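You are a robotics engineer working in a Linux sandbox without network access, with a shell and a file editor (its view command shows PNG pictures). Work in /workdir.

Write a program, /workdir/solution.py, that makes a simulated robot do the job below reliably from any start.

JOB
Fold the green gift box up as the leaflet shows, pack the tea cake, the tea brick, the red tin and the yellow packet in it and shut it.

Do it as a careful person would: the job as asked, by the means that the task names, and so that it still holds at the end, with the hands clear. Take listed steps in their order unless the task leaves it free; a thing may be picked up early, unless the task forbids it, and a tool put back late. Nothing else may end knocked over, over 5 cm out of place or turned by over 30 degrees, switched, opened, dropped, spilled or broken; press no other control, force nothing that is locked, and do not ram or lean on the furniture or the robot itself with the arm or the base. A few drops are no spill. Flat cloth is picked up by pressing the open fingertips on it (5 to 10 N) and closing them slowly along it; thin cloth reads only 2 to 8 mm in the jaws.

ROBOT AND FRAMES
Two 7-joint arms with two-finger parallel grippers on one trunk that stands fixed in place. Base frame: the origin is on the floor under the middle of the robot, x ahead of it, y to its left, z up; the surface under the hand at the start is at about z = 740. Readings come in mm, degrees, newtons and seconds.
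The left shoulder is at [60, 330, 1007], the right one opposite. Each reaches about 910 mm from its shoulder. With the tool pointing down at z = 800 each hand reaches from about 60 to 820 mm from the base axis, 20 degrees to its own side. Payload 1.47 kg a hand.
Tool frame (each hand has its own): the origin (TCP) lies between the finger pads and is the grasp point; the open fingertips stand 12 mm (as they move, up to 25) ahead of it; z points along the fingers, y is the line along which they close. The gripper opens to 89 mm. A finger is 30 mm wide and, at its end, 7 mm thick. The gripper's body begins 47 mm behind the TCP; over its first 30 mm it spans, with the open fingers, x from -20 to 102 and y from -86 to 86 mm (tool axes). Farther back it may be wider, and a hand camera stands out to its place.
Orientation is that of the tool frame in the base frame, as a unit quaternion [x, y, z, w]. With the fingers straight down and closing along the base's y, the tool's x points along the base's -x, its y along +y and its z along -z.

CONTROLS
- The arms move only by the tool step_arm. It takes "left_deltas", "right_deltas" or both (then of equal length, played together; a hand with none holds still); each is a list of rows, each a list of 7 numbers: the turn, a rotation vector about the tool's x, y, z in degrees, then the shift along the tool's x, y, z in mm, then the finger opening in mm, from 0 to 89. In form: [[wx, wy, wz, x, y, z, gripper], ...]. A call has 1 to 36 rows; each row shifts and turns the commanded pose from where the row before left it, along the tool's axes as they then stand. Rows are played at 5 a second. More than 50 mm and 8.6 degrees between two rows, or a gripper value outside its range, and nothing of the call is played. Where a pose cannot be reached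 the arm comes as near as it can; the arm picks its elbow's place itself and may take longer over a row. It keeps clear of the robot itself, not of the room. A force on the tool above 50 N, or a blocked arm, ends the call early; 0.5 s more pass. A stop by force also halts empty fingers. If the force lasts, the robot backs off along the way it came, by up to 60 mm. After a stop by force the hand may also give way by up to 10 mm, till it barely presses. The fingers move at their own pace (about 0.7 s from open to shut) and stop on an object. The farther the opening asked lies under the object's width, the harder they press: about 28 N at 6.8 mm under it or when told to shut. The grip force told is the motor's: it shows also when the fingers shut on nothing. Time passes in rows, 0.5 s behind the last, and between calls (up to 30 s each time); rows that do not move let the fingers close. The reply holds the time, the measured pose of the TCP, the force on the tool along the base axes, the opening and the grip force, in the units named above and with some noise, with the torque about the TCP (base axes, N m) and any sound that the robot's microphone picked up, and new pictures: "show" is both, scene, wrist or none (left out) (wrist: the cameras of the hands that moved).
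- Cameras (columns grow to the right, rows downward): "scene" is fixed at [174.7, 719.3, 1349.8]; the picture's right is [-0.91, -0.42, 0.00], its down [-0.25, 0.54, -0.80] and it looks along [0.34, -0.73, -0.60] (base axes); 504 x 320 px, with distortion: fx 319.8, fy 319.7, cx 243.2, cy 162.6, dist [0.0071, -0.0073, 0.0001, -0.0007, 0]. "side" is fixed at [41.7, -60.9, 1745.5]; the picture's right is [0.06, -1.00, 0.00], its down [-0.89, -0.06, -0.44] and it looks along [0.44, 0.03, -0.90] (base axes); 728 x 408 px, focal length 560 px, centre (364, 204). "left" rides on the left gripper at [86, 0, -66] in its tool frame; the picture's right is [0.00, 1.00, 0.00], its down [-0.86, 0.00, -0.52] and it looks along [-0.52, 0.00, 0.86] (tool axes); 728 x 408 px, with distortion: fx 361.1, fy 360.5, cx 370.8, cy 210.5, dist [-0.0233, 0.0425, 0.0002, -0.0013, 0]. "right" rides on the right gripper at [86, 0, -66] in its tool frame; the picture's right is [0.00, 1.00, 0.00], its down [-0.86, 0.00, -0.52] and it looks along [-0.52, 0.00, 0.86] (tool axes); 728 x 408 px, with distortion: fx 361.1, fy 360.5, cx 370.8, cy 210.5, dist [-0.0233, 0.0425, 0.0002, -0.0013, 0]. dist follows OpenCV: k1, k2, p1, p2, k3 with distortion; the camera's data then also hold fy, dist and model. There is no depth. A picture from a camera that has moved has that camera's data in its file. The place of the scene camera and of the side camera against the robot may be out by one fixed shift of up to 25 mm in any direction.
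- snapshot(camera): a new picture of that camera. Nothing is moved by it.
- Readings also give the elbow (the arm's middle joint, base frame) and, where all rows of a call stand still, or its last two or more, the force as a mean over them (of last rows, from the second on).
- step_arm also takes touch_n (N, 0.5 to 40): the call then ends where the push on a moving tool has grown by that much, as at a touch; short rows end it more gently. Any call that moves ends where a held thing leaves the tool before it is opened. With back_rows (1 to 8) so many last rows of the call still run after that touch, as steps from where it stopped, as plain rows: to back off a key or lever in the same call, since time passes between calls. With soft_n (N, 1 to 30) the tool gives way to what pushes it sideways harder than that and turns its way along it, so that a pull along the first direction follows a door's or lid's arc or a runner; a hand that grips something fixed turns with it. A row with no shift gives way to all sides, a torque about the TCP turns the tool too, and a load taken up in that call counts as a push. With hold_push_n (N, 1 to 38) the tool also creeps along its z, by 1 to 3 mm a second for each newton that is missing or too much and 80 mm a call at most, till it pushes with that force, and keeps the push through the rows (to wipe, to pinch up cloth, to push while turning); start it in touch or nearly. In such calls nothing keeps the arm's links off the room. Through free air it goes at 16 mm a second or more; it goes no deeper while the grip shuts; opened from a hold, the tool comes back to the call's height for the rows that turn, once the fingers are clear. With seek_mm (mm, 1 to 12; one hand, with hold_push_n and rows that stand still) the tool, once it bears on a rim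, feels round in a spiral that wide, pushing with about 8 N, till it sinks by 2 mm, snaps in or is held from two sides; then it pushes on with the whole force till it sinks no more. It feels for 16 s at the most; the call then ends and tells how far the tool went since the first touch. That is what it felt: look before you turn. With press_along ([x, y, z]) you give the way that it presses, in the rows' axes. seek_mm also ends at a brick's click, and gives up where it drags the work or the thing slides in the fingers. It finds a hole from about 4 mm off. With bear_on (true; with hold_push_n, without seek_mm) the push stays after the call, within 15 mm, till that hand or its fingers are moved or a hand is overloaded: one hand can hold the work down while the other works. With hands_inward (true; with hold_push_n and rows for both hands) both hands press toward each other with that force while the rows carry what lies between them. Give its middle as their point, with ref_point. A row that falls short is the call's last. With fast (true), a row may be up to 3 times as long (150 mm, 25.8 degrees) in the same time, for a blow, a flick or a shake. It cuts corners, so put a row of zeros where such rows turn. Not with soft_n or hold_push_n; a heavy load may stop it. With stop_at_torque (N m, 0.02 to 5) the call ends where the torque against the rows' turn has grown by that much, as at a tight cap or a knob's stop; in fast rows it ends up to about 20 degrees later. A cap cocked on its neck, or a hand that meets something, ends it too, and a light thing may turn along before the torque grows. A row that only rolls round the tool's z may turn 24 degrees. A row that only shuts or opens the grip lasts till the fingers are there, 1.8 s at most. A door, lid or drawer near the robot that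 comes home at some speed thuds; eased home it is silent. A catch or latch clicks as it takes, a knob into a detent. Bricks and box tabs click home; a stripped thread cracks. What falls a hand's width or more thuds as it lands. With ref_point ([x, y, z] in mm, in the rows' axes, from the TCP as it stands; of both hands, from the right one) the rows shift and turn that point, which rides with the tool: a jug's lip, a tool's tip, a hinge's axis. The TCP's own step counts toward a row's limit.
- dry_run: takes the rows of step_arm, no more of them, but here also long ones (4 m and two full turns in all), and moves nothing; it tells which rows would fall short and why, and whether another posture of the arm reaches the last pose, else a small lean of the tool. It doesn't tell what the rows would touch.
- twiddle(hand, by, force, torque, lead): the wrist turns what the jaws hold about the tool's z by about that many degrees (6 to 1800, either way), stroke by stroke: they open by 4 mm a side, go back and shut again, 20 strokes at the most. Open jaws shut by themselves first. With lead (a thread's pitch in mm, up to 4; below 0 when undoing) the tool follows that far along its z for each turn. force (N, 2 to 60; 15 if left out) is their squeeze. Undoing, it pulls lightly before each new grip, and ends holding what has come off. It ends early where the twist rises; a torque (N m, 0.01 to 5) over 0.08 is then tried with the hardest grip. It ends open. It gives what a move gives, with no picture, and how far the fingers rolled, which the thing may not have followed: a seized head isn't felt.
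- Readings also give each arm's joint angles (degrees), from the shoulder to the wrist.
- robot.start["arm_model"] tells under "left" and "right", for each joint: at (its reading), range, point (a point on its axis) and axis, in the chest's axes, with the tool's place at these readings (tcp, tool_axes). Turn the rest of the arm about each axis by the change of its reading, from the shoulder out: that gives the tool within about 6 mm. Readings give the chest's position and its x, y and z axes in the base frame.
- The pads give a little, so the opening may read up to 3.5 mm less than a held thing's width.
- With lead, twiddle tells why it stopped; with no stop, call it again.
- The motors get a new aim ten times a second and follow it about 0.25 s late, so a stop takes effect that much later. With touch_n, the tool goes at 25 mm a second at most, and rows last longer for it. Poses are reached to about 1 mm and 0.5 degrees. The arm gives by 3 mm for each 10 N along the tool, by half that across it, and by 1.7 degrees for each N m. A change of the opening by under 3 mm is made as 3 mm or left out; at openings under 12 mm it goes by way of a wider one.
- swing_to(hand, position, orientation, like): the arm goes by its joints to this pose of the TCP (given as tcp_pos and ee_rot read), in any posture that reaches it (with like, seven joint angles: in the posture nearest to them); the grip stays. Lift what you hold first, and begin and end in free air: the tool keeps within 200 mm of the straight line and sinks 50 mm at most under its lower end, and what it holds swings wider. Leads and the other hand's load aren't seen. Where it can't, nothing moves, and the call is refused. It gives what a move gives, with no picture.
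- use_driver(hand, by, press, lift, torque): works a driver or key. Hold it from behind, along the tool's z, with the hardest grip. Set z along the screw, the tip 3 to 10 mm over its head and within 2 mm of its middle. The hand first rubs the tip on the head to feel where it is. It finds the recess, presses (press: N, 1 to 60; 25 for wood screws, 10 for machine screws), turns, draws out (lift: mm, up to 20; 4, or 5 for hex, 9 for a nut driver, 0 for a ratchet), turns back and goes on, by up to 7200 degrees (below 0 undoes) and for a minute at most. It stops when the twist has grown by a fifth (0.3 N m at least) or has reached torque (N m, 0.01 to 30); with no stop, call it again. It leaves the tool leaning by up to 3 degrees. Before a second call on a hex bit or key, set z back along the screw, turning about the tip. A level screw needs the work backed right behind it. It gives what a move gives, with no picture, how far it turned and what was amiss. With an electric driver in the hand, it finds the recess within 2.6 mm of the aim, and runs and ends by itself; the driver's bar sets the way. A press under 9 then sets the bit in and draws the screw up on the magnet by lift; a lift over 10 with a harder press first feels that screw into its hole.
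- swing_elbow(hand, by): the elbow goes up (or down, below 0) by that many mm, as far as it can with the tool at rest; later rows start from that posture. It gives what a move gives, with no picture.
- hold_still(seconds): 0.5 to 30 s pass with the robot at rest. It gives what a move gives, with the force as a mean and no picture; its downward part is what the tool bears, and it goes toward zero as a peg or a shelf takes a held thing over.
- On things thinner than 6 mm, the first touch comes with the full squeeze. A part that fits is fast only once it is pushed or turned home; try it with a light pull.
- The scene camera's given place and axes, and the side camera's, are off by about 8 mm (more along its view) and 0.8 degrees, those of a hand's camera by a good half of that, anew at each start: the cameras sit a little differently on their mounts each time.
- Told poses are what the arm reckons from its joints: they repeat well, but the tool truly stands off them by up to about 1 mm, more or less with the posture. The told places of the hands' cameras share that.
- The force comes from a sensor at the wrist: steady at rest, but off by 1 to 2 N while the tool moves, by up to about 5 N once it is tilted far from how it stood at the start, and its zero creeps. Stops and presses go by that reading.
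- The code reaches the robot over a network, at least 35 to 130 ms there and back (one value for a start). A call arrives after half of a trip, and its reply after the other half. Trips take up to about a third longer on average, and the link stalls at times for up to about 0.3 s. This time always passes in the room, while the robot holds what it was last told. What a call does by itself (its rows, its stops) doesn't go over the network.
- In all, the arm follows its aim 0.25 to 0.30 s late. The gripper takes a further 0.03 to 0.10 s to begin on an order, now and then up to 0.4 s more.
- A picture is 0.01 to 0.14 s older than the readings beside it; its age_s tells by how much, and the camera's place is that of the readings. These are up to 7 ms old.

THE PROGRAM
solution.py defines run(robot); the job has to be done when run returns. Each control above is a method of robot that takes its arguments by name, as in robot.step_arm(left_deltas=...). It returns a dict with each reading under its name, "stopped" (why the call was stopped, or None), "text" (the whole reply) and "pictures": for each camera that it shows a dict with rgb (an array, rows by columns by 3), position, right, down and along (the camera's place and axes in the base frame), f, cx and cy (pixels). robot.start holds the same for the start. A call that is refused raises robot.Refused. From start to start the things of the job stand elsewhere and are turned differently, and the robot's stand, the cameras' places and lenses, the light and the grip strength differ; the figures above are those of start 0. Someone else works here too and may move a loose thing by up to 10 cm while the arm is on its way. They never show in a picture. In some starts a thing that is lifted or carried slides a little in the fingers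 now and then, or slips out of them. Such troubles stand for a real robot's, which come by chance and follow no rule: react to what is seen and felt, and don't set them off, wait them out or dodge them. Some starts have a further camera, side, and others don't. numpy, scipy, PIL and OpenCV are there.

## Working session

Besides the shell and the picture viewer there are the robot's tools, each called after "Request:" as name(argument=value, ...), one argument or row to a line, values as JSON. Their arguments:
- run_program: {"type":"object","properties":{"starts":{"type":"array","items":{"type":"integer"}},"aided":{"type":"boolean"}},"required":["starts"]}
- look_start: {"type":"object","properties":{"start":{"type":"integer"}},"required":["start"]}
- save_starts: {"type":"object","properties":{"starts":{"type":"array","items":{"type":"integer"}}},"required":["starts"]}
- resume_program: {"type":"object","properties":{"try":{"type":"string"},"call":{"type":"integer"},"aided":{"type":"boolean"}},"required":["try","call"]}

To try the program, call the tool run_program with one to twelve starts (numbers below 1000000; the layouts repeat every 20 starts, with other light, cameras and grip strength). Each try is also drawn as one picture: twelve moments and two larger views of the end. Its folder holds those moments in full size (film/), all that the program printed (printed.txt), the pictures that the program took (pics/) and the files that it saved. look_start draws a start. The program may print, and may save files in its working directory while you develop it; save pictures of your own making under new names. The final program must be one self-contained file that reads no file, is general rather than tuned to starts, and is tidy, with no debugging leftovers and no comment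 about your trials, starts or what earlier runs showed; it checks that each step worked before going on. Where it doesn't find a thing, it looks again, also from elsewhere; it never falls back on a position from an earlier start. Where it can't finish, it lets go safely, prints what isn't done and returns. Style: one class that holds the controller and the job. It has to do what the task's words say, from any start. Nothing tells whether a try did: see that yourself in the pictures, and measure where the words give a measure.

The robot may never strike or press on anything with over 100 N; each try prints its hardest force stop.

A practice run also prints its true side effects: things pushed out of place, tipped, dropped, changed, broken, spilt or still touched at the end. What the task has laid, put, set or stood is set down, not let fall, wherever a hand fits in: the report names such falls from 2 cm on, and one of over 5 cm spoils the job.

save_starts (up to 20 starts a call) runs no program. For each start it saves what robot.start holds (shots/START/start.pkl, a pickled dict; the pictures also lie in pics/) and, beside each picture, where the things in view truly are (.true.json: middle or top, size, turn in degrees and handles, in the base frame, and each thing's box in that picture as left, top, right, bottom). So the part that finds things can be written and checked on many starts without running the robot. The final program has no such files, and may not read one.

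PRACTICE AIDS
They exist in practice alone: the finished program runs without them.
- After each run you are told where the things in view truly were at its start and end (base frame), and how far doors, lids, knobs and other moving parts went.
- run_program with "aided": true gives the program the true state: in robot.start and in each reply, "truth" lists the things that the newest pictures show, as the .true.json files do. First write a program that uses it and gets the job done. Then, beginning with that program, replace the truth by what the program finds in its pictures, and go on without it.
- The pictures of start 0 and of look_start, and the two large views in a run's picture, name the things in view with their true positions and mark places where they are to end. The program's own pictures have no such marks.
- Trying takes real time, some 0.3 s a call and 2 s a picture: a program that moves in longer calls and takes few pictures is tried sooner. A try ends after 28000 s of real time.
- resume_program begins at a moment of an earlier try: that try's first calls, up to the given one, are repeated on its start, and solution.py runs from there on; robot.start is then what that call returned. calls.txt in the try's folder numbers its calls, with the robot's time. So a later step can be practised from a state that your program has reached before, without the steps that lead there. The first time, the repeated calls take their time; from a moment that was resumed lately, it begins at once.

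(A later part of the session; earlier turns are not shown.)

View /workdir/w/sheet84.png

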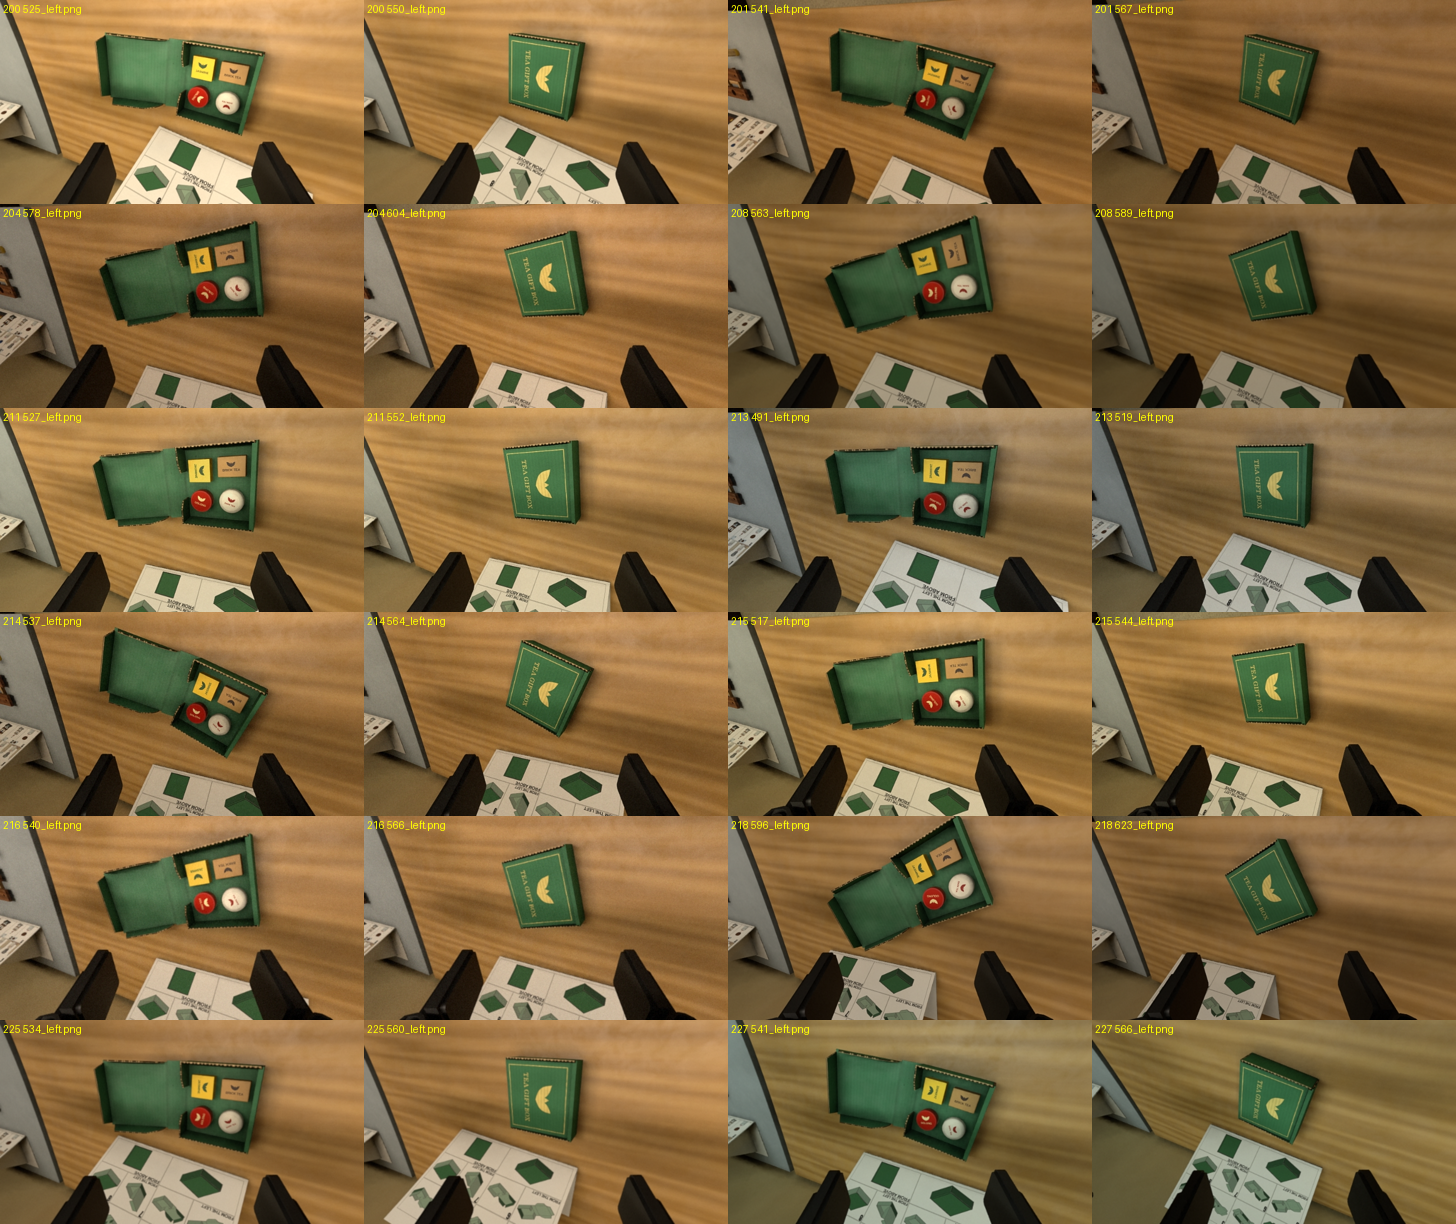

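```bash
cd /workdir; sed -n 1,470p solution.py
```

```text
"""Folds the green gift box, packs the four teas in it and shuts it.

Box frame: origin on the table under the middle of the box's floor, y toward the lid, z up.
Lengths are in mm, angles in degrees, forces in N.
"""
import re
from collections import namedtuple
from contextlib import suppress
from functools import partial
from itertools import product

import cv2
import numpy as np
from scipy.spatial.distance import cdist
from scipy.spatial.transform import Rotation

X, Y, Z = np.eye(3)
HANDS = ("left", "right")
OTHER = {"left": "right", "right": "left"}

# A way point: the place of the fingertips' middle, the tool's axes and the opening.
Pose = namedtuple("Pose", "tip axes gap")
# How an arm can work through way points: the first of them, their widest opening and the joint angles above and at them.
Plan = namedtuple("Plan", "merit hand flipped start gap trail")
# A panel on a level crease: a point on the crease, the way it points while flat, its length and how far to bend it.
Flap = namedtuple("Flap", "name crease out length overfold")
# A step of the job: what to do, how to tell that it is done and the groups of creases that it may leave at any angle.
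Step = namedtuple("Step", "goal action done doubtful")


class Failure(Exception):
    """A step that could not be done."""


def sind(angle):
    return np.sin(np.radians(angle))


def cosd(angle):
    return np.cos(np.radians(angle))


def unit(vector):
    return np.asarray(vector, float) / np.linalg.norm(vector)


def turn(axis, angle):
    return Rotation.from_rotvec(unit(axis) * np.radians(angle)).as_matrix()


def wrap(angle, period=360):
    return (angle + period / 2) % period - period / 2


def aim(along, camera_side):
    """Tool axes with the fingers along one direction and the camera toward another."""
    z = unit(along)
    x = unit(camera_side - z * (camera_side @ z))
    return np.column_stack([x, np.cross(z, x), z])


def tip_lead(gap):
    """How far the fingertips stand ahead of the TCP at an opening."""
    return float(np.interp(gap, [0, 15, 30, 50, 70, 89], [24.1, 24.8, 24.6, 22.6, 18.6, 12.2]))
# Balls that cover a hand, its camera and its wrist: x, y, z in the tool frame and the radius.
HAND_BALLS = [(0, -22, -78, 35), (0, 22, -78, 35), (0, 0, -115, 44), (-40, 0, -105, 27), (95, 0, -82, 26),
              (62, 0, -118, 16), (0, 0, -155, 44), (0, 0, -195, 48), (0, 0, -245, 54)]
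TRUNK_RADIUS = 100.0
MOST_GIVE = 35.0  # An arm that stays much farther behind its aim counts as blocked.
PAD_GIVE = 0.5  # How far the fingertips give under a light press.
LEAFLET_WIDTH, LEAFLET_HEIGHT, LEAFLET_LEAN = 420.0, 265.0, 28.0

CARD, WALL, LID = 3.0, 50.0, 153.0
# A crease springs back to about three fifths of the angle that it was bent to.
# The wings and the tuck stay a little short of square, for their spring is what holds the lid shut.
SIDES = [Flap("right side", np.array([86.5, 0, 1.5]), X, 47.5, 153), Flap("left side", np.array([-86.5, 0, 1.5]), -X, 47.5, 153)]
WINGS = [Flap("right wing", np.array([82, 219, 1.5]), X, 39, 144), Flap("left wing", np.array([-82, 219, 1.5]), -X, 39, 144)]
TUCK = Flap("tuck", np.array([0, 281.5, 1.5]), Y, 40, 140)
FRONT = Flap("front", np.array([0, -81.6, 1.5]), -Y, 100, 90)
INNER = Flap("inner", np.array([0, -135, 2]), -Y, 46.5, 180)
EAR_OVERFOLD = {1: 151, -1: 145}
# The creases that stay fixed once the front wall's tabs are home.
LOCKED = {"front": 90, "top": 87, "inner": 93, "right side": 90, "left side": 90, "right front ear": 90, "left front ear": 90}
# How far each crease has to stay bent for the next steps to work.
LEAST_FOLD = {"right side": 86, "left side": 86, "right back ear": 85, "left back ear": 85, "right front ear": 78, "left front ear": 78,
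              "front": 82, "right wing": 82, "left wing": 82, "tuck": 73, "back": 82}

def mirrored(half):
    """The outline of a panel that is symmetric in x, from its right half."""
    return half + [(-x, y) for x, y in half[::-1]]


def both_sides(name, parent, outline):
    return {"right " + name: (parent.format("right"), outline),
            "left " + name: (parent.format("left"), [(-x, y) for x, y in outline[::-1]])}


# The flat blank: each panel's parent and outline. Its crease runs from the first corner to the last, the panel to the right.
PANELS = {"floor": (None, mirrored([(86.5, -81.6), (86.5, 81.6)])),
          "front": ("floor", mirrored([(-89, -81.6), (-89, -128.7)])),
          "top": ("front", mirrored([(-85, -128.7), (-84.5, -135.4)])),
          "inner": ("top", mirrored([(-84.5, -135.4), (-81.5, -181.5), (-66, -181.5), (-63, -184.5), (-33, -184.5), (-30, -181.5)])),
          "back": ("floor", mirrored([(87.3, 81.6), (87.3, 128.5)])),
          "lid": ("back", mirrored([(83, 128.5), (83, 281.5)])),
          "tuck": ("lid", mirrored([(78, 281.5), (66, 322)])),
          **both_sides("side", "floor", [(86.5, -78.2), (134.2, -78.2), (134.2, 78.2), (86.5, 78.2)]),
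          **both_sides("front ear", "{} side", [(90.5, -78.2), (90.5, -138.8), (122.3, -138.8), (132.4, -119.5), (132.4, -78.2)]),
          **both_sides("back ear", "{} side", [(132.4, 78.2), (132.4, 112.5), (122.5, 132.8), (90.5, 132.8), (90.5, 78.2)]),
          **both_sides("wing", "lid", [(82, 135.8), (91, 137.5), (105, 149.5), (113.5, 162), (121.5, 178.5), (121.5, 261.2), (82, 276.5)])}
WOOD = np.array([160, 115, 62])  # Pictures are balanced so that the table has this colour.

# A hand camera's picture, free of distortion: its colours, where they are not hidden, and the camera's lens, place and axes.
Sight = namedtuple("Sight", "hand rgb clear lens place axes")
# Where a pattern matches best (base frame), and how well on a scale up to 1.
Match = namedtuple("Match", "score spot heading")


def ramp(value, low, high):
    return np.clip((value - low) / (high - low), 0, 1)


def shares(rgb):
    return np.moveaxis(rgb / (rgb.sum(axis=-1, keepdims=True) + 10), -1, 0)


def greenness(rgb):
    red, green, _ = shares(rgb)
    return ramp(green - red, -0.095, 0.08)


def redness(rgb):
    red, green, blue = shares(rgb)
    return ramp(red - 2 * green + blue, 0, 0.08)


def yellowness(rgb):
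    _, green, blue = shares(rgb)
    return ramp(green - blue, 0.18, 0.22) * (1 - greenness(rgb))


def whiteness(rgb):
    return ramp(shares(rgb)[2], 0.22, 0.25) * ramp(greenness(rgb), 0.9, 0.6) * (1 - redness(rgb)) * ramp(rgb[..., 1], 70, 100)


def woodness(rgb):
    return ramp(np.abs(shares(rgb) - shares(WOOD)[:, None, None]).max(axis=0), 0.055, 0.035)


def plainness(rgb):
    """A brown ground, in light or in shade, without print on it."""
    red, green, blue = np.moveaxis(cv2.morphologyEx(rgb, cv2.MORPH_CLOSE, np.ones((13, 13))) + 1, -1, 0)
    brown = (np.abs(green / red - 0.66) < 0.16) & (np.abs(green / red - blue / green - 0.16) < 0.17) & (red > 45)
    return brown * np.maximum(ramp(rgb[..., 0] / red, 0.6, 0.94), rgb[..., 1] > 0.92 * rgb[..., 0])


def spans(x, y, length, width, grown=0.0):
    return (np.abs(x) < length / 2 + grown) & (np.abs(y) < width / 2 + grown)


# Patterns tell, at places in a thing's own frame, where a colour should be and where it should not, once or several times.

def blank_pattern(x, y):
    inside = spans(x, y + 3, 268, 272) | spans(x, y - 218, 242, 100) | spans(x, y - 50, 166, 466) | spans(x, y - 300, 144, 42)
    return inside, spans(x, y - 68, 268, 506, 25) & ~inside


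def leaflet_pattern(x, y):
    """The white margin along the leaflet's foot; x points to its back."""
    inside = spans(x - 10, y, 20, LEAFLET_WIDTH)
    return inside, spans(x + 5, y, 50, LEAFLET_WIDTH + 120) & ~inside


def edge_pattern(x, y):
    """The table's front edge."""
    return spans(x - 12, y, 24, 1000), spans(x + 12, y, 24, 1000)


def rim(beyond):
    return np.abs(beyond + 3.5) < 3.5, np.abs(beyond - 3.5) < 3.5


def round_rim(diameter):
    return lambda x, y: rim(np.hypot(x, y) - diameter / 2)


def square_rim(length, width):
    return lambda x, y: rim(np.maximum(np.abs(x) - length / 2, np.abs(y) - width / 2))


def brick_pattern(x, y):
    """The brick has the table's colour: what shows there are its emblem and the two words under it."""
    emblem = (np.hypot(x / 8.5, (y - 7.5) / 7.5) < 1) & (y < 7.5)
    words = [spans(x + at, y + 6.6, 17, 5.4) for at in (10, -10)]
    blank = ~spans(x, y - 5, 21, 13) & ~spans(x, y + 6.6, 40, 8)
    return blank & spans(x, y - 6, 36, 20), emblem, blank & spans(x + 14, y + 6.6, 22, 18), words[0], blank & spans(x - 14, y + 6.6, 22, 18), words[1]


# What shows of a thing: a pattern in a colour at some heights, the turn that leaves it the same, the least score to trust
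# and whether it only shows against the green card.
Sign = namedtuple("Sign", "colour pattern heights period least on_card", defaults=[False])
# A tea: its width and length, the turn that leaves it the same (0: any), its place in the box and its signs.
Tea = namedtuple("Tea", "name width length symmetry place signs")
TEAS = [Tea("tea cake", 56, 56, 0, (-36, -31), [Sign(whiteness, round_rim(56), [15], 1, 0.55)]),
        Tea("tea brick", 42, 58, 180, (38, -30), [Sign(woodness, square_rim(58, 42), [22], 180, 0.6, True),
                                                   Sign(plainness, brick_pattern, [19], 360, 0.22)]),
        Tea("red tin", 53, 53, 0, (-36, 37), [Sign(redness, round_rim(53), [CARD, 21], 1, 0.38)]),
        Tea("yellow packet", 50, 50, 90, (37, 38.5), [Sign(yellowness, square_rim(50, 50), [CARD, 21], 90, 0.38)])]

SPARE_GAP, SQUEEZE = 24, 5  # How much wider than a tea the fingers open, and how much narrower they aim to hold it.

OVERVIEWS = [(420, 270), (600, 380), (330, 440)]
PLACE_DOUBT = {"x": 100, "y": 100, "yaw": 20}
MOUNT_DOUBT = dict(enumerate([5, 5, 7, 0.5, 0.5, 0.5]))
class GiftBoxJob:
    """The controller of both arms and the job."""

    def __init__(self, robot):
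        self.robot = robot
        self.state = robot.start
        self.table = 740.0
        self.origin, self.yaw = np.zeros(2), 0.0
        self.folds = {name: 0.0 for name in PANELS if name != "floor"}
        self.locked, self.turned, self.clicks, self.alarms, self.slides = {}, set(), 0, 0, 0
        self.leaflet, self.table_edge = None, 0.0
        self.teas, self.set_down, self.sights = {}, {}, []
        self.tints, self.mounts = {}, {hand: np.zeros(6) for hand in HANDS}
        self.chain = {hand: self.read_chain(hand) for hand in HANDS}
        self.gap = {hand: float(np.clip(self.state[hand + "_gripper_width"], 0, 89)) for hand in HANDS}
        self.aimed = {hand: self.measured(hand) for hand in HANDS}
        self.flipped = {hand: False for hand in HANDS}
        self.zero = {hand: np.zeros(3) for hand in HANDS}
        self.corners = np.zeros((1, 3))
        self.followed, self.failed, self.barred, self.holder = [], [], [], None

    # ---- readings and frames

    def measured(self, hand):
        return (np.array(self.state[hand + "_tcp_pos"], float),
                Rotation.from_quat(self.state[hand + "_ee_rot"]).as_matrix())

    def joints(self, hand):
        return np.array(self.state[hand + "_joint angles"], float)

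    def width(self, hand):
        return self.state[hand + "_gripper_width"]

    def force(self, hand):
        """The force on the tool along the box's axes."""
        return turn(Z, -self.yaw) @ (np.array(self.state[hand + "_ft_force"]) - self.zero[hand])

    def to_base(self, points):
        return np.asarray(points, float) @ turn(Z, self.yaw).T + [*self.origin, self.table]

    def to_box(self, points):
        return (np.asarray(points, float) - [*self.origin, self.table]) @ turn(Z, self.yaw)

    def tcp_of(self, pose, flipped):
        axes = turn(Z, self.yaw) @ pose.axes * ([-1, -1, 1] if flipped else 1)
        return self.to_base(pose.tip) - axes[:, 2] * tip_lead(pose.gap), axes, pose.gap

    def pose(self, hand, aimed=True):
        """The commanded or the measured pose of a hand in the box frame."""
        tcp, axes = self.aimed[hand] if aimed else self.measured(hand)
        tip = self.to_box(tcp + axes[:, 2] * tip_lead(self.gap[hand]))
        return Pose(tip, turn(Z, -self.yaw) @ axes * ([-1, -1, 1] if self.flipped[hand] else 1), self.gap[hand])

    # ---- arm model

    def read_chain(self, hand):
        model = self.state["arm_model"][hand]
        chest, place = np.array(self.state["chest axes"]).T, np.array(self.state["chest position"])
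        axes = np.array([unit(chest @ axis) for axis in model["axis"]])
        return {"at": np.array(model["at"]), "range": np.array(model["range"]), "axes": axes,
                "cross": np.array([np.cross(np.eye(3), axis) for axis in axes]),
                "points": np.array(model["point"]) @ chest.T + place,
                "tcp": chest @ model["tcp"] + place, "tool": chest @ np.array(model["tool_axes"]).T}

    def forward(self, hand, joints):
        """For rows of joint angles: the TCP, the tool's axes and each joint's point and axis."""
        chain, count = self.chain[hand], len(joints)
        turned, shift = np.tile(np.eye(3), (count, 1, 1)), np.zeros((count, 3))
        angles = np.radians(joints - chain["at"])[:, :, None, None]
        steps = np.eye(3) + np.sin(angles) * chain["cross"] + (1 - np.cos(angles)) * (chain["cross"] @ chain["cross"])
        points, axes = np.empty((count, 7, 3)), np.empty((count, 7, 3))
        for i in range(7):
            points[:, i], axes[:, i] = turned @ chain["points"][i] + shift, turned @ chain["axes"][i]
            turned = turned @ steps[:, i]
            shift = points[:, i] - turned @ chain["points"][i]
        return turned @ chain["tcp"] + shift, turned @ chain["tool"], points, axes

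    def solve(self, hand, joints, tcp, axes, rounds=3):
        """Moves rows of joint angles the shortest way to a pose, as the robot does; also gives what is left over."""
        for _ in range(rounds):
            at, tool, points, hinges = self.forward(hand, joints)
            error = np.hstack([(tcp - at) / 300, Rotation.from_matrix(axes @ tool.transpose(0, 2, 1)).as_rotvec()])
            jacobian = np.concatenate([np.cross(hinges, at[:, None] - points) / 300, hinges], axis=2)
            step = jacobian @ np.linalg.solve(jacobian.transpose(0, 2, 1) @ jacobian + 1e-4 * np.eye(6), error[..., None])
            step = np.degrees(step[..., 0])
            joints = joints + step / np.maximum(1, np.abs(step).max(axis=1, keepdims=True) / 20)
        return joints, 300 * np.abs(error).max(axis=1)

    def follow(self, hand, joints, track):
        """The joint angles along a track (steps, candidates, 7) and each candidate's room to its limits in degrees."""
        trail, room = [joints], np.full(len(joints), 90.0)
        low, high = self.chain[hand]["range"].T
        for tcp, axes, _ in track:
            joints, miss = self.solve(hand, joints, tcp, axes)
            room = np.min([room, (joints - low).min(axis=1), (high - joints).min(axis=1), joints[:, 3] - 25,
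                           45 - np.abs(joints - trail[-1]).max(axis=1), np.where(miss < 3, 90, -miss)], axis=0)
            trail.append(joints)
        return np.array(trail[1:]), room

    def give(self, hand, force, joints=None):
        """How far beyond a thing the hand has to aim to push it with this force (box frame)."""
        tcp, _, points, hinges = self.forward(hand, (self.joints(hand) if joints is None else joints)[None])
        levers = np.cross(hinges[0, :4], tcp[0] - points[0, :4]) @ turn(Z, self.yaw)
        return (0.21 * np.eye(3) + 1.08e-6 * levers.T @ levers) @ force

    def spheres(self, hand, joints, gap):
        """Balls that cover the hand and the arm, for rows of joint angles: their middles and radii."""
        tcp, tool, points, _ = self.forward(hand, joints)
        balls = np.array(HAND_BALLS + [ball for side in (-1, 1) for ball in (
            (0, side * (gap / 2 + 3), 5, 17), (0, side * (gap / 2 + 8), -22, 18), (0, side * (40 + gap / 3), -46 - gap / 5, 17))])
        on_hand = tcp[:, None] + balls[:, :3] @ tool.transpose(0, 2, 1)
        share = np.linspace(0, 1, 7)[:, None]
        forearm = points[:, None, 5] + share * (points[:, None, 3] - points[:, None, 5])
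        upper = points[:, None, 3] + share[1:6] * (points[:, None, 1] - points[:, None, 3])
        return np.concatenate([on_hand, forearm, upper], axis=1), np.r_[balls[:, 3], 56, 60, [66] * 10]

    def clearance(self, hand, joints, gap, working=None):
        """For rows of joint angles: the least distance to the leaflet and the trunk, and of the hand's body to the table, the box and the teas.

        From the row on at which the hand is working, panels that stand high don't count, for it moves them.
        """
        middles, radii = self.spheres(hand, joints, gap)
        body, bulk = middles[:, radii > 20], radii[radii > 20] - 10
        things = np.vstack([self.to_base(self.corners), *([*seen.spot, self.table + 28] for seen in self.teas.values())])
        from_things = np.linalg.norm(body[:, :8, None] - things, axis=3) - bulk[:8, None]
        from_things[working or len(joints):, :, things[:, 2] > self.table + WALL + 12] = np.inf
        return min((self.from_leaflet(middles) - radii).min(), (np.linalg.norm(middles[..., :2], axis=2) - radii).min() - TRUNK_RADIUS,
                   (body[..., 2] - self.table - bulk).min(), from_things.min())

    def apart(self, hand, joints, gap, other_joints=None, other_gap=None):
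        """The least distance between the arms over rows of joint angles; the other arm stays put if none are given."""
        other = OTHER[hand]
        if other_joints is None:
            other_joints, other_gap = self.joints(other)[None], self.gap[other]
        (ours, radii), (theirs, their_radii) = self.spheres(hand, joints, gap), self.spheres(other, other_joints, other_gap)
        return (np.linalg.norm(ours[:, :, None] - theirs[:, None], axis=3) - radii[:, None] - their_radii).min()

    def from_leaflet(self, points):
        """Distance of points (base frame) from the leaflet and its stand."""
        if self.leaflet is None:
            return np.full(points.shape[:-1], 1e3)
        local = (points - [*self.leaflet.spot, self.table]) @ turn(Z, self.leaflet.heading)
        outside = np.stack([local[..., 2] * sind(LEAFLET_LEAN) - local[..., 0] * cosd(LEAFLET_LEAN),
                            np.abs(local[..., 1]) - LEAFLET_WIDTH / 2, local[..., 2] - LEAFLET_HEIGHT], axis=-1)
        return np.linalg.norm(np.maximum(outside, 0), axis=-1) + np.minimum(outside.max(axis=-1), 0)

    # ---- motion

    @staticmethod
    def row_count(start, goal, step, swing):
        angle = np.degrees(Rotation.from_matrix(start[1].T @ goal[1]).magnitude())
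        return int(max(np.linalg.norm(goal[0] - start[0]) / step, angle / swing)) + 1

    @staticmethod
    def between(start, goal, count):
        spin = Rotation.from_matrix(start[1].T @ goal[1]).as_rotvec()
        return [(start[0] + share * (goal[0] - start[0]), start[1] @ Rotation.from_rotvec(share * spin).as_matrix(), goal[2])
                for share in np.arange(1, count + 1) / count]

    def track(self, start, goals, step=45.0, swing=8.0):
        """Cuts straight moves between TCP poses into rows of at most so many mm and degrees."""
        return [row for a, b in zip([start, *goals], goals) for row in self.between(a, b, self.row_count(a, b, step, swing))]

    def present(self, hand):
        return (*self.aimed[hand], self.gap[hand])

    def play(self, tracks, carrying=False, **options):
        """Plays equally long tracks of TCP poses for one hand or both; tells whether they ran to their end."""
        first, slips = 0, 0
        while first < max(map(len, tracks.values())):
            deltas = {}
            for hand, track in tracks.items():
                rows = deltas[hand + "_deltas"] = []
                for goal in track[first:first + 36]:
                    last = self.aimed[hand]
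                    spin = Rotation.from_matrix(last[1].T @ goal[1]).as_rotvec(degrees=True)
                    shift = last[1].T @ (goal[0] - last[0])
                    spin, shift = spin / max(1, np.linalg.norm(spin) / 8.5), shift / max(1, np.linalg.norm(shift) / 49)
                    self.aimed[hand] = last[0] + last[1] @ shift, last[1] @ Rotation.from_rotvec(spin, degrees=True).as_matrix()
                    self.gap[hand] = float(np.clip(goal[2], 0, 89))
                    rows.append([*map(float, spin), *map(float, shift), self.gap[hand]])
            self.state = self.robot.step_arm(**deltas, **options)
            self.clicks += sum(line.count("click") for line in self.state["text"].splitlines() if line.startswith("heard"))
            stop = self.state["stopped"] or ""
            if not stop and "out of reach" not in self.state["text"]:
                first += 36
                continue
            pushes = {hand: [self.present(hand)] * 2 for hand in HANDS
                      if hand not in tracks and np.linalg.norm(self.aimed[hand][0] - self.measured(hand)[0]) > 3}
            self.aimed.update({hand: self.measured(hand) for hand in (HANDS if stop else tracks)})
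            if ("limit" in stop or "blocked" in stop) and not carrying:
                raise Failure("a hand met too much resistance")
            # Card that a finger merely lets go of counts as a lost thing too, which is no reason to stop.
            row = re.search(r"row (\d+)", stop)
            if carrying or "left the tool" not in stop or slips > 5:
                return False
            # A stop ends the other hand's push, too.
            if pushes:
                self.play(pushes, carrying=True)
            first, slips = first + (max(int(row[1]) - 1, 0) if row else len(rows) - 1), slips + 1
        return True

    def move_both(self, ways, step=45.0, swing=8.0, **options):
        """Moves hands together through their way points in the box frame; tells whether they got to the last."""
        goals = {hand: [self.present(hand)] + [self.tcp_of(pose, self.flipped[hand]) for pose in way] for hand, way in ways.items()}
        counts = np.max([[self.row_count(a, b, step, swing) for a, b in zip(poses, poses[1:])] for poses in goals.values()], axis=0)
        return self.play({hand: [row for a, b, count in zip(poses, poses[1:], counts) for row in self.between(a, b, count)]
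                          for hand, poses in goals.items()}, **options)

    def move(self, hand, way, **options):
        return self.move_both({hand: way}, **options)

    def shift(self, hand, by, gap=None, **options):
        now = self.pose(hand)
        return self.move(hand, [Pose(now.tip + by, now.axes, now.gap if gap is None else gap)], **options)

    def rest(self, hand, rows=2):
        self.move(hand, [self.pose(hand)] * rows)

    # ---- getting from place to place

    def headroom(self):
        """The height at which the TCP passes over everything but the leaflet."""
        return self.table + max(150, self.corners[:, 2].max() + 60)

    def raised(self, pose):
        return (np.array([*pose[0][:2], max(pose[0][2], self.headroom())]), *pose[1:])

    def postures(self, hand, tcp, axes):
        """Joint angles that reach a pose, with the elbow from upright to well out."""
        reach = tcp - self.chain[hand]["points"][0]
        bearing = np.degrees(np.arctan2(reach[1], reach[0])) * (1 if hand == "right" else -1)
        seeds = np.array([[bearing + out, lift, -out, 120, wrist, 60, 0]
                          for out, lift, wrist in ((0, 5, 0), (65, -20, -20), (75, -50, -50))], float)
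        _, tool, _, hinges = self.forward(hand, seeds)
        seeds[:, 6] = np.degrees(np.arctan2((np.cross(tool[:, :, 0], axes[:, 0]) * hinges[:, 6]).sum(axis=1), tool[:, :, 0] @ axes[:, 0]))
        joints, miss = self.solve(hand, seeds, tcp, axes, 20)
        joints[:, 6] = wrap(joints[:, 6])
        return joints[miss < 3]

    def plans(self, hand, way, flips=(False, True)):
        """The postures in which an arm can work through way points, best first; those that just failed count less."""
        found, gap = [], max(pose.gap for pose in way)
        for flipped in flips:
            goals = [self.tcp_of(pose, flipped) for pose in way]
            goals.insert(0, self.raised(goals[0]))
            seeds = self.postures(hand, *goals[0][:2])
            if len(seeds):
                trails, room = self.follow(hand, seeds, self.track(goals[0], goals))
                marks = np.cumsum([self.row_count(a, b, 45, 8) for a, b in zip([goals[0], *goals], goals)]) - 1
                for i, joints in enumerate(seeds):
                    merit = min(room[i], self.clearance(hand, trails[:, i], gap, marks[:3][-1] + 1), 25) - np.abs(joints - self.joints(hand)).max() / 80
                    failures, bars = (sum(plan.hand == hand and np.abs(plan.trail[1, :6] - trails[marks[1], i, :6]).max() < 6 for plan in plans)
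                                      for plans in (self.failed, self.barred))
                    merit = max(merit - 4 * min(failures, 2) - 25 * bars, min(merit, 0))
                    found.append(Plan(merit, hand, flipped, way[0], gap, trails[marks, i]))
        return sorted(found, key=lambda plan: -plan.merit)
```

```bash
cd /workdir; sed -n 471,900p solution.py
```

```text
    def best_plan(self, ways, hands=HANDS, flips=(False, True)):
        """The best plan for any of these hands and ways, and its way; each way comes with a handicap, the least first."""
        found = []
        for handicap, way in ways:
            if any(entry[0] > 24 - handicap for entry in found):
                break
            found += [(plan.merit - handicap, plan, way) for hand in hands for plan in self.plans(hand, way, flips)[:1]]
        _, plan, way = max(found, key=lambda entry: entry[0], default=(0, None, None))
        if plan is None or plan.merit < -6:
            raise Failure("no arm reaches the place for the next step")
        return plan, way

    def best_pair(self, choices, push=0 * Z):
        """The best plans for both hands to work together, and their ways.

        A choice holds ways for one hand, which then has to push so, and ways for the other, each under a label.
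        Earlier ones are preferred.
        """
        found = []
        for (rank, (first_ways, second_ways)), hand in product(enumerate(choices), HANDS):
            if any(entry[0] > 22 - 3 * rank for entry in found):
                break
            firsts, seconds = ([(plan, index, label) for index, (label, way) in enumerate(ways) for plan in self.plans(arm, way)[:4]
                                if plan.merit > -10] for arm, ways in ((hand, first_ways), (OTHER[hand], second_ways)))
            for (first, i, first_label), (second, j, second_label) in product(firsts, seconds):
                trail = first.trail if len(first.trail) == len(second.trail) else first.trail[-1:]
                apart = self.apart(hand, trail, first.gap, second.trail, second.gap)
                merit = min(first.merit, second.merit, apart - 5) + (first.merit + second.merit + min(apart, 80)) / 20
                strain = max(np.linalg.norm(self.give(hand, push, first.trail[-1])) - MOST_GIVE + 3, 0)
                if merit - strain > -10:
                    found.append((merit - strain - i - j - 3 * rank, (first, second), (first_label, second_label)))
        if not found:
            raise Failure("the arms don't reach the places for the next step together")
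        return max(found, key=lambda entry: entry[0])[1:]

    @staticmethod
    def resting(roll, outward=0):
        """Joint angles that hold a hand high up at its own side."""
        return np.array([-10 - outward, -20, 0, 130, 0, 70, roll], float)

    def room_along(self, hand, stops, gap):
        """The least distance to anything while an arm swings through these postures."""
        trail = np.vstack([np.linspace(a, b, 14) for a, b in zip([self.joints(hand), *stops], stops)])[2:-1]
        middles, radii = self.spheres(hand, trail, gap)
        above = (middles[:, :, 2] - radii).min() - (self.headroom() - 85)
        return min(self.clearance(hand, trail, gap), self.apart(hand, trail, gap) - 10, above)

    def rise(self, hand):
        if self.aimed[hand][0][2] < self.headroom() - 5:
            self.play({hand: self.track(self.present(hand), [self.raised(self.present(hand))])})

    def routes(self, hand, goal):
        """Postures to swing through on the way to one, the route with most room first."""
        before, after = self.resting(self.joints(hand)[6]), self.resting(goal[6])
        higher = [self.solve(hand, joints[None], at[0] + 110 * Z, axes[0], 8)[0][0] for joints in (self.joints(hand), goal)
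                  for at, axes, _, _ in [self.forward(hand, joints[None])]]
        routes = [[], higher[1:], higher, [before], [after], [before, after], [after, higher[1]], [higher[0], before, after, higher[1]]]
        return sorted(routes, key=lambda stops: 2 * len(stops) - min(self.room_along(hand, stops + [goal], self.gap[hand]), 25))

    def travel(self, plan, alone=True):
        """Goes over the top to where a plan begins; a hand that works alone sends the other out of its way."""
        hand, goal = plan.hand, plan.trail[0]
        self.followed.append(plan)
        self.rise(hand)
        direct = np.vstack([np.linspace(self.joints(hand), goal, 10)[3:], plan.trail])
        if alone and self.apart(hand, direct, max(plan.gap, self.gap[hand])) < 30:
            self.park(OTHER[hand], plan)
        above = self.raised(self.tcp_of(plan.start, plan.flipped))
        for attempt in range(4):
            if all(self.swing(hand, stop) for stop in self.routes(hand, goal)[attempt]) and self.swing(hand, goal, above):
                break
        else:
            self.barred.append(plan)
            raise Failure(f"the {hand} arm finds no way to its place")
        self.flipped[hand] = plan.flipped
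        if not self.move(hand, [plan.start] * 4):
            raise Failure(f"the {hand} hand was stopped on its way")
        self.zero[hand], self.aimed[hand] = np.array(self.state[hand + "_ft_force"]), self.measured(hand)
        return hand

    def swing(self, hand, joints, target=None):
        """Takes an arm by its joints to a posture, or to the nearest one with the TCP at a target; tells whether it got there."""
        tcp, axes = target[:2] if target else (part[0] for part in self.forward(hand, joints[None])[:2])
        if np.abs(joints - self.joints(hand)).max() < 3:
            return True
        try:
            self.state = self.robot.swing_to(hand=hand, position=tcp.tolist(), like=joints.tolist(),
                                             orientation=Rotation.from_matrix(axes).as_quat().tolist())
        except self.robot.Refused:
            return False
        self.aimed[hand] = self.measured(hand)
        if self.state["stopped"]:
            self.aimed[OTHER[hand]] = self.measured(OTHER[hand])
            raise Failure(f"the {hand} arm was stopped on its way")
        return np.linalg.norm(self.aimed[hand][0] - tcp) < 15

    def park(self, hand, plan=None):
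        """Takes a hand out of the way to its own side, farther out if the other hand's plan needs it."""
        self.rise(hand)
        for outward in (0, 20, 40):
            joints = self.resting(self.joints(hand)[6], outward)
            if plan is None or self.apart(hand, joints[None], self.gap[hand], plan.trail, plan.gap) > 40:
                break
        self.swing(hand, joints)

    # ---- pictures

    def sight(self, hand):
        """Takes a picture with a hand's camera."""
        picture = self.robot.snapshot(camera=hand)["pictures"][hand]
        lens = np.array([[picture["f"], 0, picture["cx"]], [0, picture.get("fy", picture["f"]), picture["cy"]], [0, 0, 1]])
        rgb = cv2.undistort(np.ascontiguousarray(picture["rgb"]), lens, np.array(picture.get("dist", [0] * 5), float)).astype(np.float32)
        if hand not in self.tints:
            lit = rgb[rgb.sum(axis=2) > 120]
            by_warmth = lit[np.argsort(lit[:, 0] / (lit[:, 1] + 1))]
            self.tints[hand] = (WOOD / np.median(by_warmth[len(lit) * 5 // 10:len(lit) * 9 // 10], axis=0)).astype(np.float32)
        rgb *= self.tints[hand]
        sight = Sight(hand, rgb, None, lens, np.array(picture["position"], float),
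                      np.column_stack([picture["right"], picture["down"], picture["along"]]))
        hidden = (rgb.max(axis=2) < np.where(self.covered(sight, hand), 45, 4)) | self.covered(sight, OTHER[hand])
        return sight._replace(clear=cv2.erode(np.float32(~hidden), np.ones((7, 7)), borderValue=0))

    def covered(self, sight, hand):
        """The part of a picture that an arm may cover."""
        mask = np.zeros(sight.rgb.shape[:2], np.uint8)
        middles, radii = self.spheres(hand, self.joints(hand)[None], self.gap[hand])
        for point, radius in zip(self.in_camera(sight, middles[0]), radii):
            if point[2] > radius:
                cv2.circle(mask, np.round(self.pixels(sight, point)).astype(int).tolist(), int(1.3 * radius * sight.lens[0, 0] / point[2]), 1, -1)
        return mask > 0

    def in_camera(self, sight, points, mount=None):
        """Points of the base frame in a camera's frame; a mount is the camera's shift and turn from its told place."""
        mount = self.mounts[sight.hand] if mount is None else mount
        return ((points - sight.place) @ sight.axes - mount[:3]) @ Rotation.from_rotvec(mount[3:], degrees=True).as_matrix()

    @staticmethod
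    def pixels(sight, points):
        return points[..., :2] / np.maximum(points[..., 2:], 1) * np.diag(sight.lens)[:2] + sight.lens[:2, 2]

    def coloured(self, sights, colour, points):
        """How much of a colour the pictures show at a grid of points; nearer cameras count more."""
        amount, weight = 0, 1e-3
        for sight in sights:
            seen = self.in_camera(sight, points)
            where = self.pixels(sight, seen).astype(np.float32)
            worth = cv2.remap(sight.clear, where, None, cv2.INTER_LINEAR) * (400 / np.maximum(seen[..., 2], 100)) ** 4
            amount, weight = amount + worth * colour(cv2.remap(sight.rgb, where, None, cv2.INTER_LINEAR)), weight + worth
        return (amount / weight).astype(np.float32)

    def search(self, sights, colour, pattern, size, heights, headings, middle=(600, 0), extent=(450, 700), grain=2.0):
        """Looks within so far of a spot for a pattern of a size, whose colour shows at all these heights over the table."""
        xs, ys = (np.arange(at - far, at + far, grain) for at, far in zip(middle, extent))
        amount = np.min([self.coloured(sights, colour, np.stack(np.broadcast_arrays(xs[:, None], ys, self.table + height), axis=-1))
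                         for height in heights], axis=0)
        best = Match(-1, None, 0)
        across = grain * np.arange(-int(size / grain), int(size / grain) + 1)
        for heading in headings:
            patches = pattern(across[:, None] * cosd(heading) + across * sind(heading), across * cosd(heading) - across[:, None] * sind(heading))
            count = len(patches) // 2
            kernels = [np.float32(count * inside / inside.sum() - outside / outside.sum()) for inside, outside in zip(patches[::2], patches[1::2])]
            scores = np.prod([cv2.filter2D(amount, -1, kernel, delta=1 - count, borderType=cv2.BORDER_CONSTANT).clip(0) for kernel in kernels], axis=0) ** (1 / count)
            i, j = np.unravel_index(scores.argmax(), scores.shape)
            if scores[i, j] > best.score:
                best = Match(float(scores[i, j]), np.array([xs[i], ys[j]]), float(heading))
        return best

    @staticmethod
    def faces(folds):
        """Each panel's corners on its inner and its outer face (box frame) with the creases at these angles, the lowest first."""
        frames, faces = {"floor": (np.eye(3), np.zeros(3))}, {}
        for name, (parent, outline) in PANELS.items():
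            corners = np.c_[outline, np.full(len(outline), CARD / 2)]
            if parent:
                (axes, shift), bent = frames[parent], turn(corners[0] - corners[-1], folds[name])
                frames[name] = axes @ bent, shift + axes @ (corners[0] - bent @ corners[0])
            axes, shift = frames[name]
            faces[name] = corners @ axes.T + shift + np.array([1, -1])[:, None, None] * CARD / 2 * axes[:, 2]
        return dict(sorted(faces.items(), key=lambda item: item[1][..., 2].mean()))

    def placed(self, points, values):
        """Points of the box in the base frame, with the box where the values have it."""
        return points @ turn(Z, values["yaw"]).T + [values["x"], values["y"], self.table]

    def drawn(self, sight, shrink, values):
        """How green each pixel of a shrunk picture would be; the card's cut edges are not green."""
        faces = self.faces(values)
        mount = np.array([values.get(i, known) for i, known in enumerate(self.mounts[sight.hand])])
        points = self.in_camera(sight, self.placed(np.vstack([pair.reshape(-1, 3) for pair in faces.values()]), values), mount)
        pixels = np.round(16 * np.clip((self.pixels(sight, points) + 0.5) * 3 / shrink - 0.5, -1e5, 1e5)).astype(np.int32)
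        size = np.array(sight.clear.shape) // shrink
        image, first = np.zeros(3 * size, np.uint8), 0
        for name, pair in faces.items():
            inner, outer = slice(first, first + len(pair[0])), slice(first + len(pair[0]), first + 2 * len(pair[0]))
            first = outer.stop
            near, far = (inner, outer) if (points[outer][0] - points[inner][0]) @ points[inner][0] > 0 else (outer, inner)
            if pair[..., 2].max() > 2 * CARD:
                cv2.fillPoly(image, [pixels[far]], 255 * (name in ("front", "top", "inner", "back", "lid")), shift=4)
            cv2.fillPoly(image, [pixels[near]], 255, shift=4)
        return cv2.resize(image, size[::-1].tolist(), interpolation=cv2.INTER_AREA).astype(np.float32) / 255

    def telling(self, sight, values):
        """Where a picture is clear and shows no tea, not the leaflet's green prints nor, once packing has begun, the inside of the box."""
        clear, cube = sight.clear.copy(), np.array(list(product((-1, 1), (-1, 1), (0, 1))))
        blocks = [cube * [30, 30, 24] + [*seen.spot, self.table] for seen in self.teas.values()]
        if self.set_down:
            blocks.append(self.placed(cube * [72, 68, 24], values))
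        if self.leaflet:
            face = [(z * np.tan(np.radians(LEAFLET_LEAN)), y * LEAFLET_WIDTH, z)
                    for y, z in product(np.linspace(-0.5, 0.5, 9), np.linspace(15, LEAFLET_HEIGHT, 6))]
            blocks.append(face @ turn(Z, self.leaflet.heading).T + [*self.leaflet.spot, self.table])
        for points in (self.in_camera(sight, block) for block in blocks):
            ahead = points[points[:, 2] > 30]
            if len(ahead) > len(points) / 2:
                cv2.fillConvexPoly(clear, cv2.convexHull(np.round(self.pixels(sight, ahead)).astype(np.int32)), 0)
        return clear

    @staticmethod
    def shrunk(image, shrink):
        rows, columns = np.array(image.shape) // shrink
        return cv2.resize(image[:rows * shrink, :columns * shrink], (int(columns), int(rows)), interpolation=cv2.INTER_AREA)

    def comparer(self, sights, shrink, about):
        """A function that tells, pixel by pixel, how the box as some values describe it differs from the shrunk pictures."""
        seen = [(self.shrunk(greenness(sight.rgb) * clear, shrink), self.shrunk(clear, shrink))
                for sight in sights for clear in [self.telling(sight, about)]]
        return lambda values: np.concatenate([cv2.GaussianBlur(self.drawn(sight, shrink, values) * clear - green, (0, 0), 1).ravel()
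                                              for sight, (green, clear) in zip(sights, seen)])

    def belief(self):
        return {"x": self.origin[0], "y": self.origin[1], "yaw": self.yaw, **self.folds}

    def believe(self, values):
        self.origin, self.yaw = np.array([values["x"], values["y"]]), values["yaw"]
        self.folds = {name: values[name] for name in self.folds}
        self.corners = np.vstack([np.linspace(inner, np.roll(inner, 1, axis=0), 6, endpoint=False).reshape(-1, 3)
                                  for inner, _ in self.faces(self.folds).values()])

    def expect(self, folds):
        self.believe({**self.belief(), **folds})

    def fitted(self, sights, values, doubts, shrinks):
        """Adjusts the values that are in doubt (by so much each) till the box looks as in the pictures."""
        names, doubt = list(doubts), np.array(list(doubts.values()), float)
        nudge = np.array([{"x": 0.6, "y": 0.6, "yaw": 0.2, 0: 0.6, 1: 0.6, 2: 1, 3: 0.1, 4: 0.1, 5: 0.15}.get(name, 1.2) for name in names])
        first = numbers = np.array([values[name] for name in names], float)
        for shrink in shrinks:
            compare = self.comparer(sights, shrink, {**values, **dict(zip(names, numbers))})

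            def misses(numbers):
                return compare({**values, **dict(zip(names, numbers))})

            for _ in range(3 if shrink < 8 else 8):
                slopes = np.array([(misses(numbers + step) - misses(numbers - step)) / (2 * step.sum()) for step in np.diag(nudge * shrink)])
                change = np.linalg.solve(slopes @ slopes.T * shrink + np.diag(doubt ** -2),
                                         slopes @ misses(numbers) * shrink + (numbers - first) / doubt ** 2)
                numbers = numbers - change
                if np.abs(change / nudge).max() < 0.4 * shrink:
                    break
        return {**values, **dict(zip(names, numbers))}

    def likeliest(self, sights, values, grid, shrink):
        """Tries every combination of some values on a grid, and keeps the one that looks most as in the pictures."""
        compare = self.comparer(sights, shrink, values)
        return min(({**values, **dict(zip(grid, numbers))} for numbers in product(*grid.values())), key=lambda tried:
                   shrink * (compare(tried) ** 2).sum() + sum(abs(tried[name] - values[name]) for name in grid) / 20)

    def misfit(self, sights, values):
        """The share of the box's picture, with the green that adjoins it and a margin, that is not as the values have it."""
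        near = []
        for sight in sights:
            drawn = self.drawn(sight, 2, values) > 0.5
            _, patches = cv2.connectedComponents((drawn | (self.shrunk(greenness(sight.rgb) * sight.clear, 2) > 0.8)).astype(np.uint8))
            near.append(cv2.dilate(np.isin(patches, patches[drawn]).astype(np.float32), np.ones((9, 9))).ravel())
        return (self.comparer(sights, 2, values)(values) ** 2 * np.concatenate(near)).sum() / (np.sum(near) + 1)

    # ---- looking

    def view(self, hand, target, roll=0.0, sideways=25.0, distance=350.0, alone=True):
        """Brings a hand's camera over a spot on the table (base frame); the hand is rolled and leans to its own side."""
        side, ways = 1 if hand == "left" else -1, []
        for handicap, forward in zip(range(0, 10, 2), (-8, 0, 10, 20, 30)):
            axes = turn(Z, -self.yaw) @ turn(X, -side * sideways) @ turn(Y, -forward) @ aim(-Z, turn(Z, side * roll) @ -X)
            ways.append((handicap, [Pose(self.to_box([*target, self.table]) + axes @ [0.23 * distance, 0, -distance], axes, 89)]))
        self.travel(self.best_plan(ways, [hand], [False])[0], alone)

    def overview(self, x, y):
        """Pictures from high over the table, so far ahead and so far to either side."""
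        for hand, side in zip(HANDS, (1, -1)):
            self.view(hand, (x, side * y), 0, 0, 400, hand == HANDS[0])
        return [self.sight(hand) for hand in HANDS]

    def box_middle(self):
        return self.to_base((self.corners.min(axis=0) + self.corners.max(axis=0)) / 2)[:2]

    def box_sights(self, roll=0.0):
        for hand in HANDS:
            self.view(hand, self.box_middle(), roll, alone=hand == HANDS[0])
        return [self.sight(hand) for hand in HANDS]

    def note_leaflet(self, sights):
        seen = self.search(sights, whiteness, leaflet_pattern, 290, [CARD], range(-40, 41, 2), (750, 0), (400, 600), 4)
        if seen.score > (0.7 if self.leaflet else 0.4):
            self.leaflet = seen

    def note_teas(self, sights):
        """Follows the teas outside the box that someone has moved."""
        for tea in TEAS:
            if tea.name in self.teas and not self.set_down.get(tea.name):
                seen = self.spotted(tea, sights, self.teas[tea.name].spot, (140, 140))
                if seen and np.linalg.norm(seen.spot - self.teas[tea.name].spot) > 25:
                    self.teas[tea.name] = seen

    def survey(self):
        """Finds the blank and what stands around it; if that fails, it looks again from elsewhere."""
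        for x, y in OVERVIEWS * 2:
            try:
                return self.take_stock(self.overview(x, y))
            except (Failure, self.robot.Refused) as trouble:
                print(f"Trouble while looking around: {trouble}.")
                self.back_off()
        raise Failure("the flat gift box was not found")

    def take_stock(self, sights):
        """Finds the blank, the leaflet, the table's edge and height and the teas, and learns how the cameras sit."""
        blank = self.search(sights, greenness, blank_pattern, 380, [CARD], range(0, 360, 5), grain=5)
        if blank.score < 0.5:
            raise Failure("the blank is not in sight")
        self.expect({"x": blank.spot[0], "y": blank.spot[1], "yaw": blank.heading})
        for hand, roll in product(HANDS, (-70, 70)):
            self.view(hand, self.box_middle(), roll, 10)
            sights.append(self.sight(hand))
        self.note_leaflet(sights)
        self.feel_table()
        self.calibrate(sights)
        self.note_leaflet(sights)
        self.table_edge = self.search(sights, woodness, edge_pattern, 510, [0], [0], (300, 0), (250, 500), 4).spot[0]
        self.teas = {tea.name: seen for tea in TEAS for seen in [self.spotted(tea, sights)] if seen}
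        self.look()

    def feel_table(self):
        """Learns the table's height from a touch on the box's floor, and more exactly from a steady press there."""
        plan, (_, down) = self.best_plan([(lean / 3, [self.pressing(CARD * Z, turn(Z, -self.yaw) @ -X, lean, lift) for lift in (30, 0)])
                                          for lean in (0, 12, 24)])
        hand = self.travel(plan)
        if self.move(hand, [down._replace(tip=down.tip - 25 * Z)], step=3, touch_n=4):
            raise Failure("the table was not felt")
        self.press(hand, self.pose(hand, aimed=False), -10 * Z)
        self.table += self.pose(hand, aimed=False).tip[2] - down.tip[2] + PAD_GIVE
        self.let_go(hand)

    def calibrate(self, sights):
        """Learns each camera's mount from its pictures of the flat blank, which all have to agree."""
        turned = self.to_base([0, 136, 0])
        for start in (self.belief(), {**self.belief(), "x": turned[0], "y": turned[1], "yaw": self.yaw + 180}):
            misfits = []
            for hand in HANDS:
                own = [sight for sight in sights if sight.hand == hand]
                start = self.fitted(own, {**start, **dict.fromkeys(MOUNT_DOUBT, 0)}, {**PLACE_DOUBT, **MOUNT_DOUBT}, (8, 4, 2, 1))
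                self.mounts[hand] = np.array([start[i] for i in MOUNT_DOUBT])
                misfits.append(self.misfit(own, start))
            if max(misfits) < 0.01:
                return self.believe(start)
        raise Failure("the pictures of the blank don't agree")

    def any_angles(self, creases):
        """The angles that creases may have; an ear that wasn't turned in is flat or bent a little the other way."""
        if creases[0].endswith("ear"):
            return {creases[0]: np.r_[-45:1:5, 40:121:5] if creases[0] in self.turned else range(-45, 1, 5)}
        return dict.fromkeys(creases, range(0, 121, 5 * len(creases)))

    def measure(self, sights, values, doubtful):
        """Fits the box to the pictures; each group of doubtful creases may be bent by any amount."""
        values = self.fitted(sights, values, PLACE_DOUBT, (8, 4))
        for _ in range(2):
            for group in doubtful:
                values = self.likeliest(sights, values, self.any_angles(group), 2 if len(group) == 1 else 4)
            values = self.fitted(sights, values, {**PLACE_DOUBT, **{name: 10 for group in doubtful for name in group}}, (4, 2))
        return self.fitted(sights, values, {**PLACE_DOUBT, **{name: 3 for name in self.folds if values[name] and name not in self.locked}}, (1,))

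    def recognised(self, sights, doubtful):
        """The values that fit the pictures best; the search widens till the box looks as in them."""
        before, found = self.belief(), []
        shapes = [self.any_angles(group) for group in doubtful]
        around = {name: before[name] + np.arange(-3, 4) * step for name, step in (("x", 35), ("y", 35), ("yaw", 12))}
        loose = [[name] for name in self.folds if name not in self.locked]
        for stage, (grids, unsure) in enumerate((([], []), (shapes, []), ([around], []), ([*shapes, around], loose))):
            values = before
            for grid in grids:
                values = self.likeliest(sights, values, grid, 8)
            values = self.measure(sights, values, doubtful + unsure)
            found.append((self.misfit(sights, values) + 0.002 * stage, values))
            if min(misfit for misfit, _ in found) < 0.015:
                break
        return min(found, key=lambda entry: entry[0])[1]

    def look(self, *doubtful):
        """Measures where the box stands, how far its creases are bent and where the teas in sight are."""
        for roll in (0, 50, -40):
            with suppress(Failure):
                sights = self.box_sights(roll)
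                values = self.recognised(sights, [group for group in doubtful if group[0] not in self.locked])
                if self.misfit(sights, values) < 0.05:
                    self.believe(values)
                    self.note_leaflet(sights)
                    self.note_teas(sights)
                    self.sights = sights
                    return
        raise Failure("the box can't be made out")

    def confirm(self, hand):
        """Makes sure, from where a hand hovers, that the box still stands about where it was seen.

        One close picture can mislead, so each alarm, which leads to a proper look, widens what passes for the same step.
        """
        sights = [self.sight(hand)]
        values = self.fitted(sights, self.belief(), {"x": 3, "y": 3, "yaw": 1}, (8, 4, 2))
        near = np.array([*self.pose(hand).tip[:2], 0])
        shift, misfit = np.linalg.norm(self.placed(near, values) - self.to_base(near)), self.misfit(sights, values)
        if max(shift / 9, misfit / 0.08) > 1 + self.alarms:
            self.alarms += 1
            raise Failure("the box seems to have moved")

    def on_card(self, spot):
        x, y, _ = self.to_box([*spot, 0])
        return abs(x) < 80 and -80 < y < 280

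    def spotted(self, tea, sights, middle=(540, 0), extent=(360, 700), grain=2.0):
        """Where the pictures show a tea, on the table or on the card; None if they don't.
```

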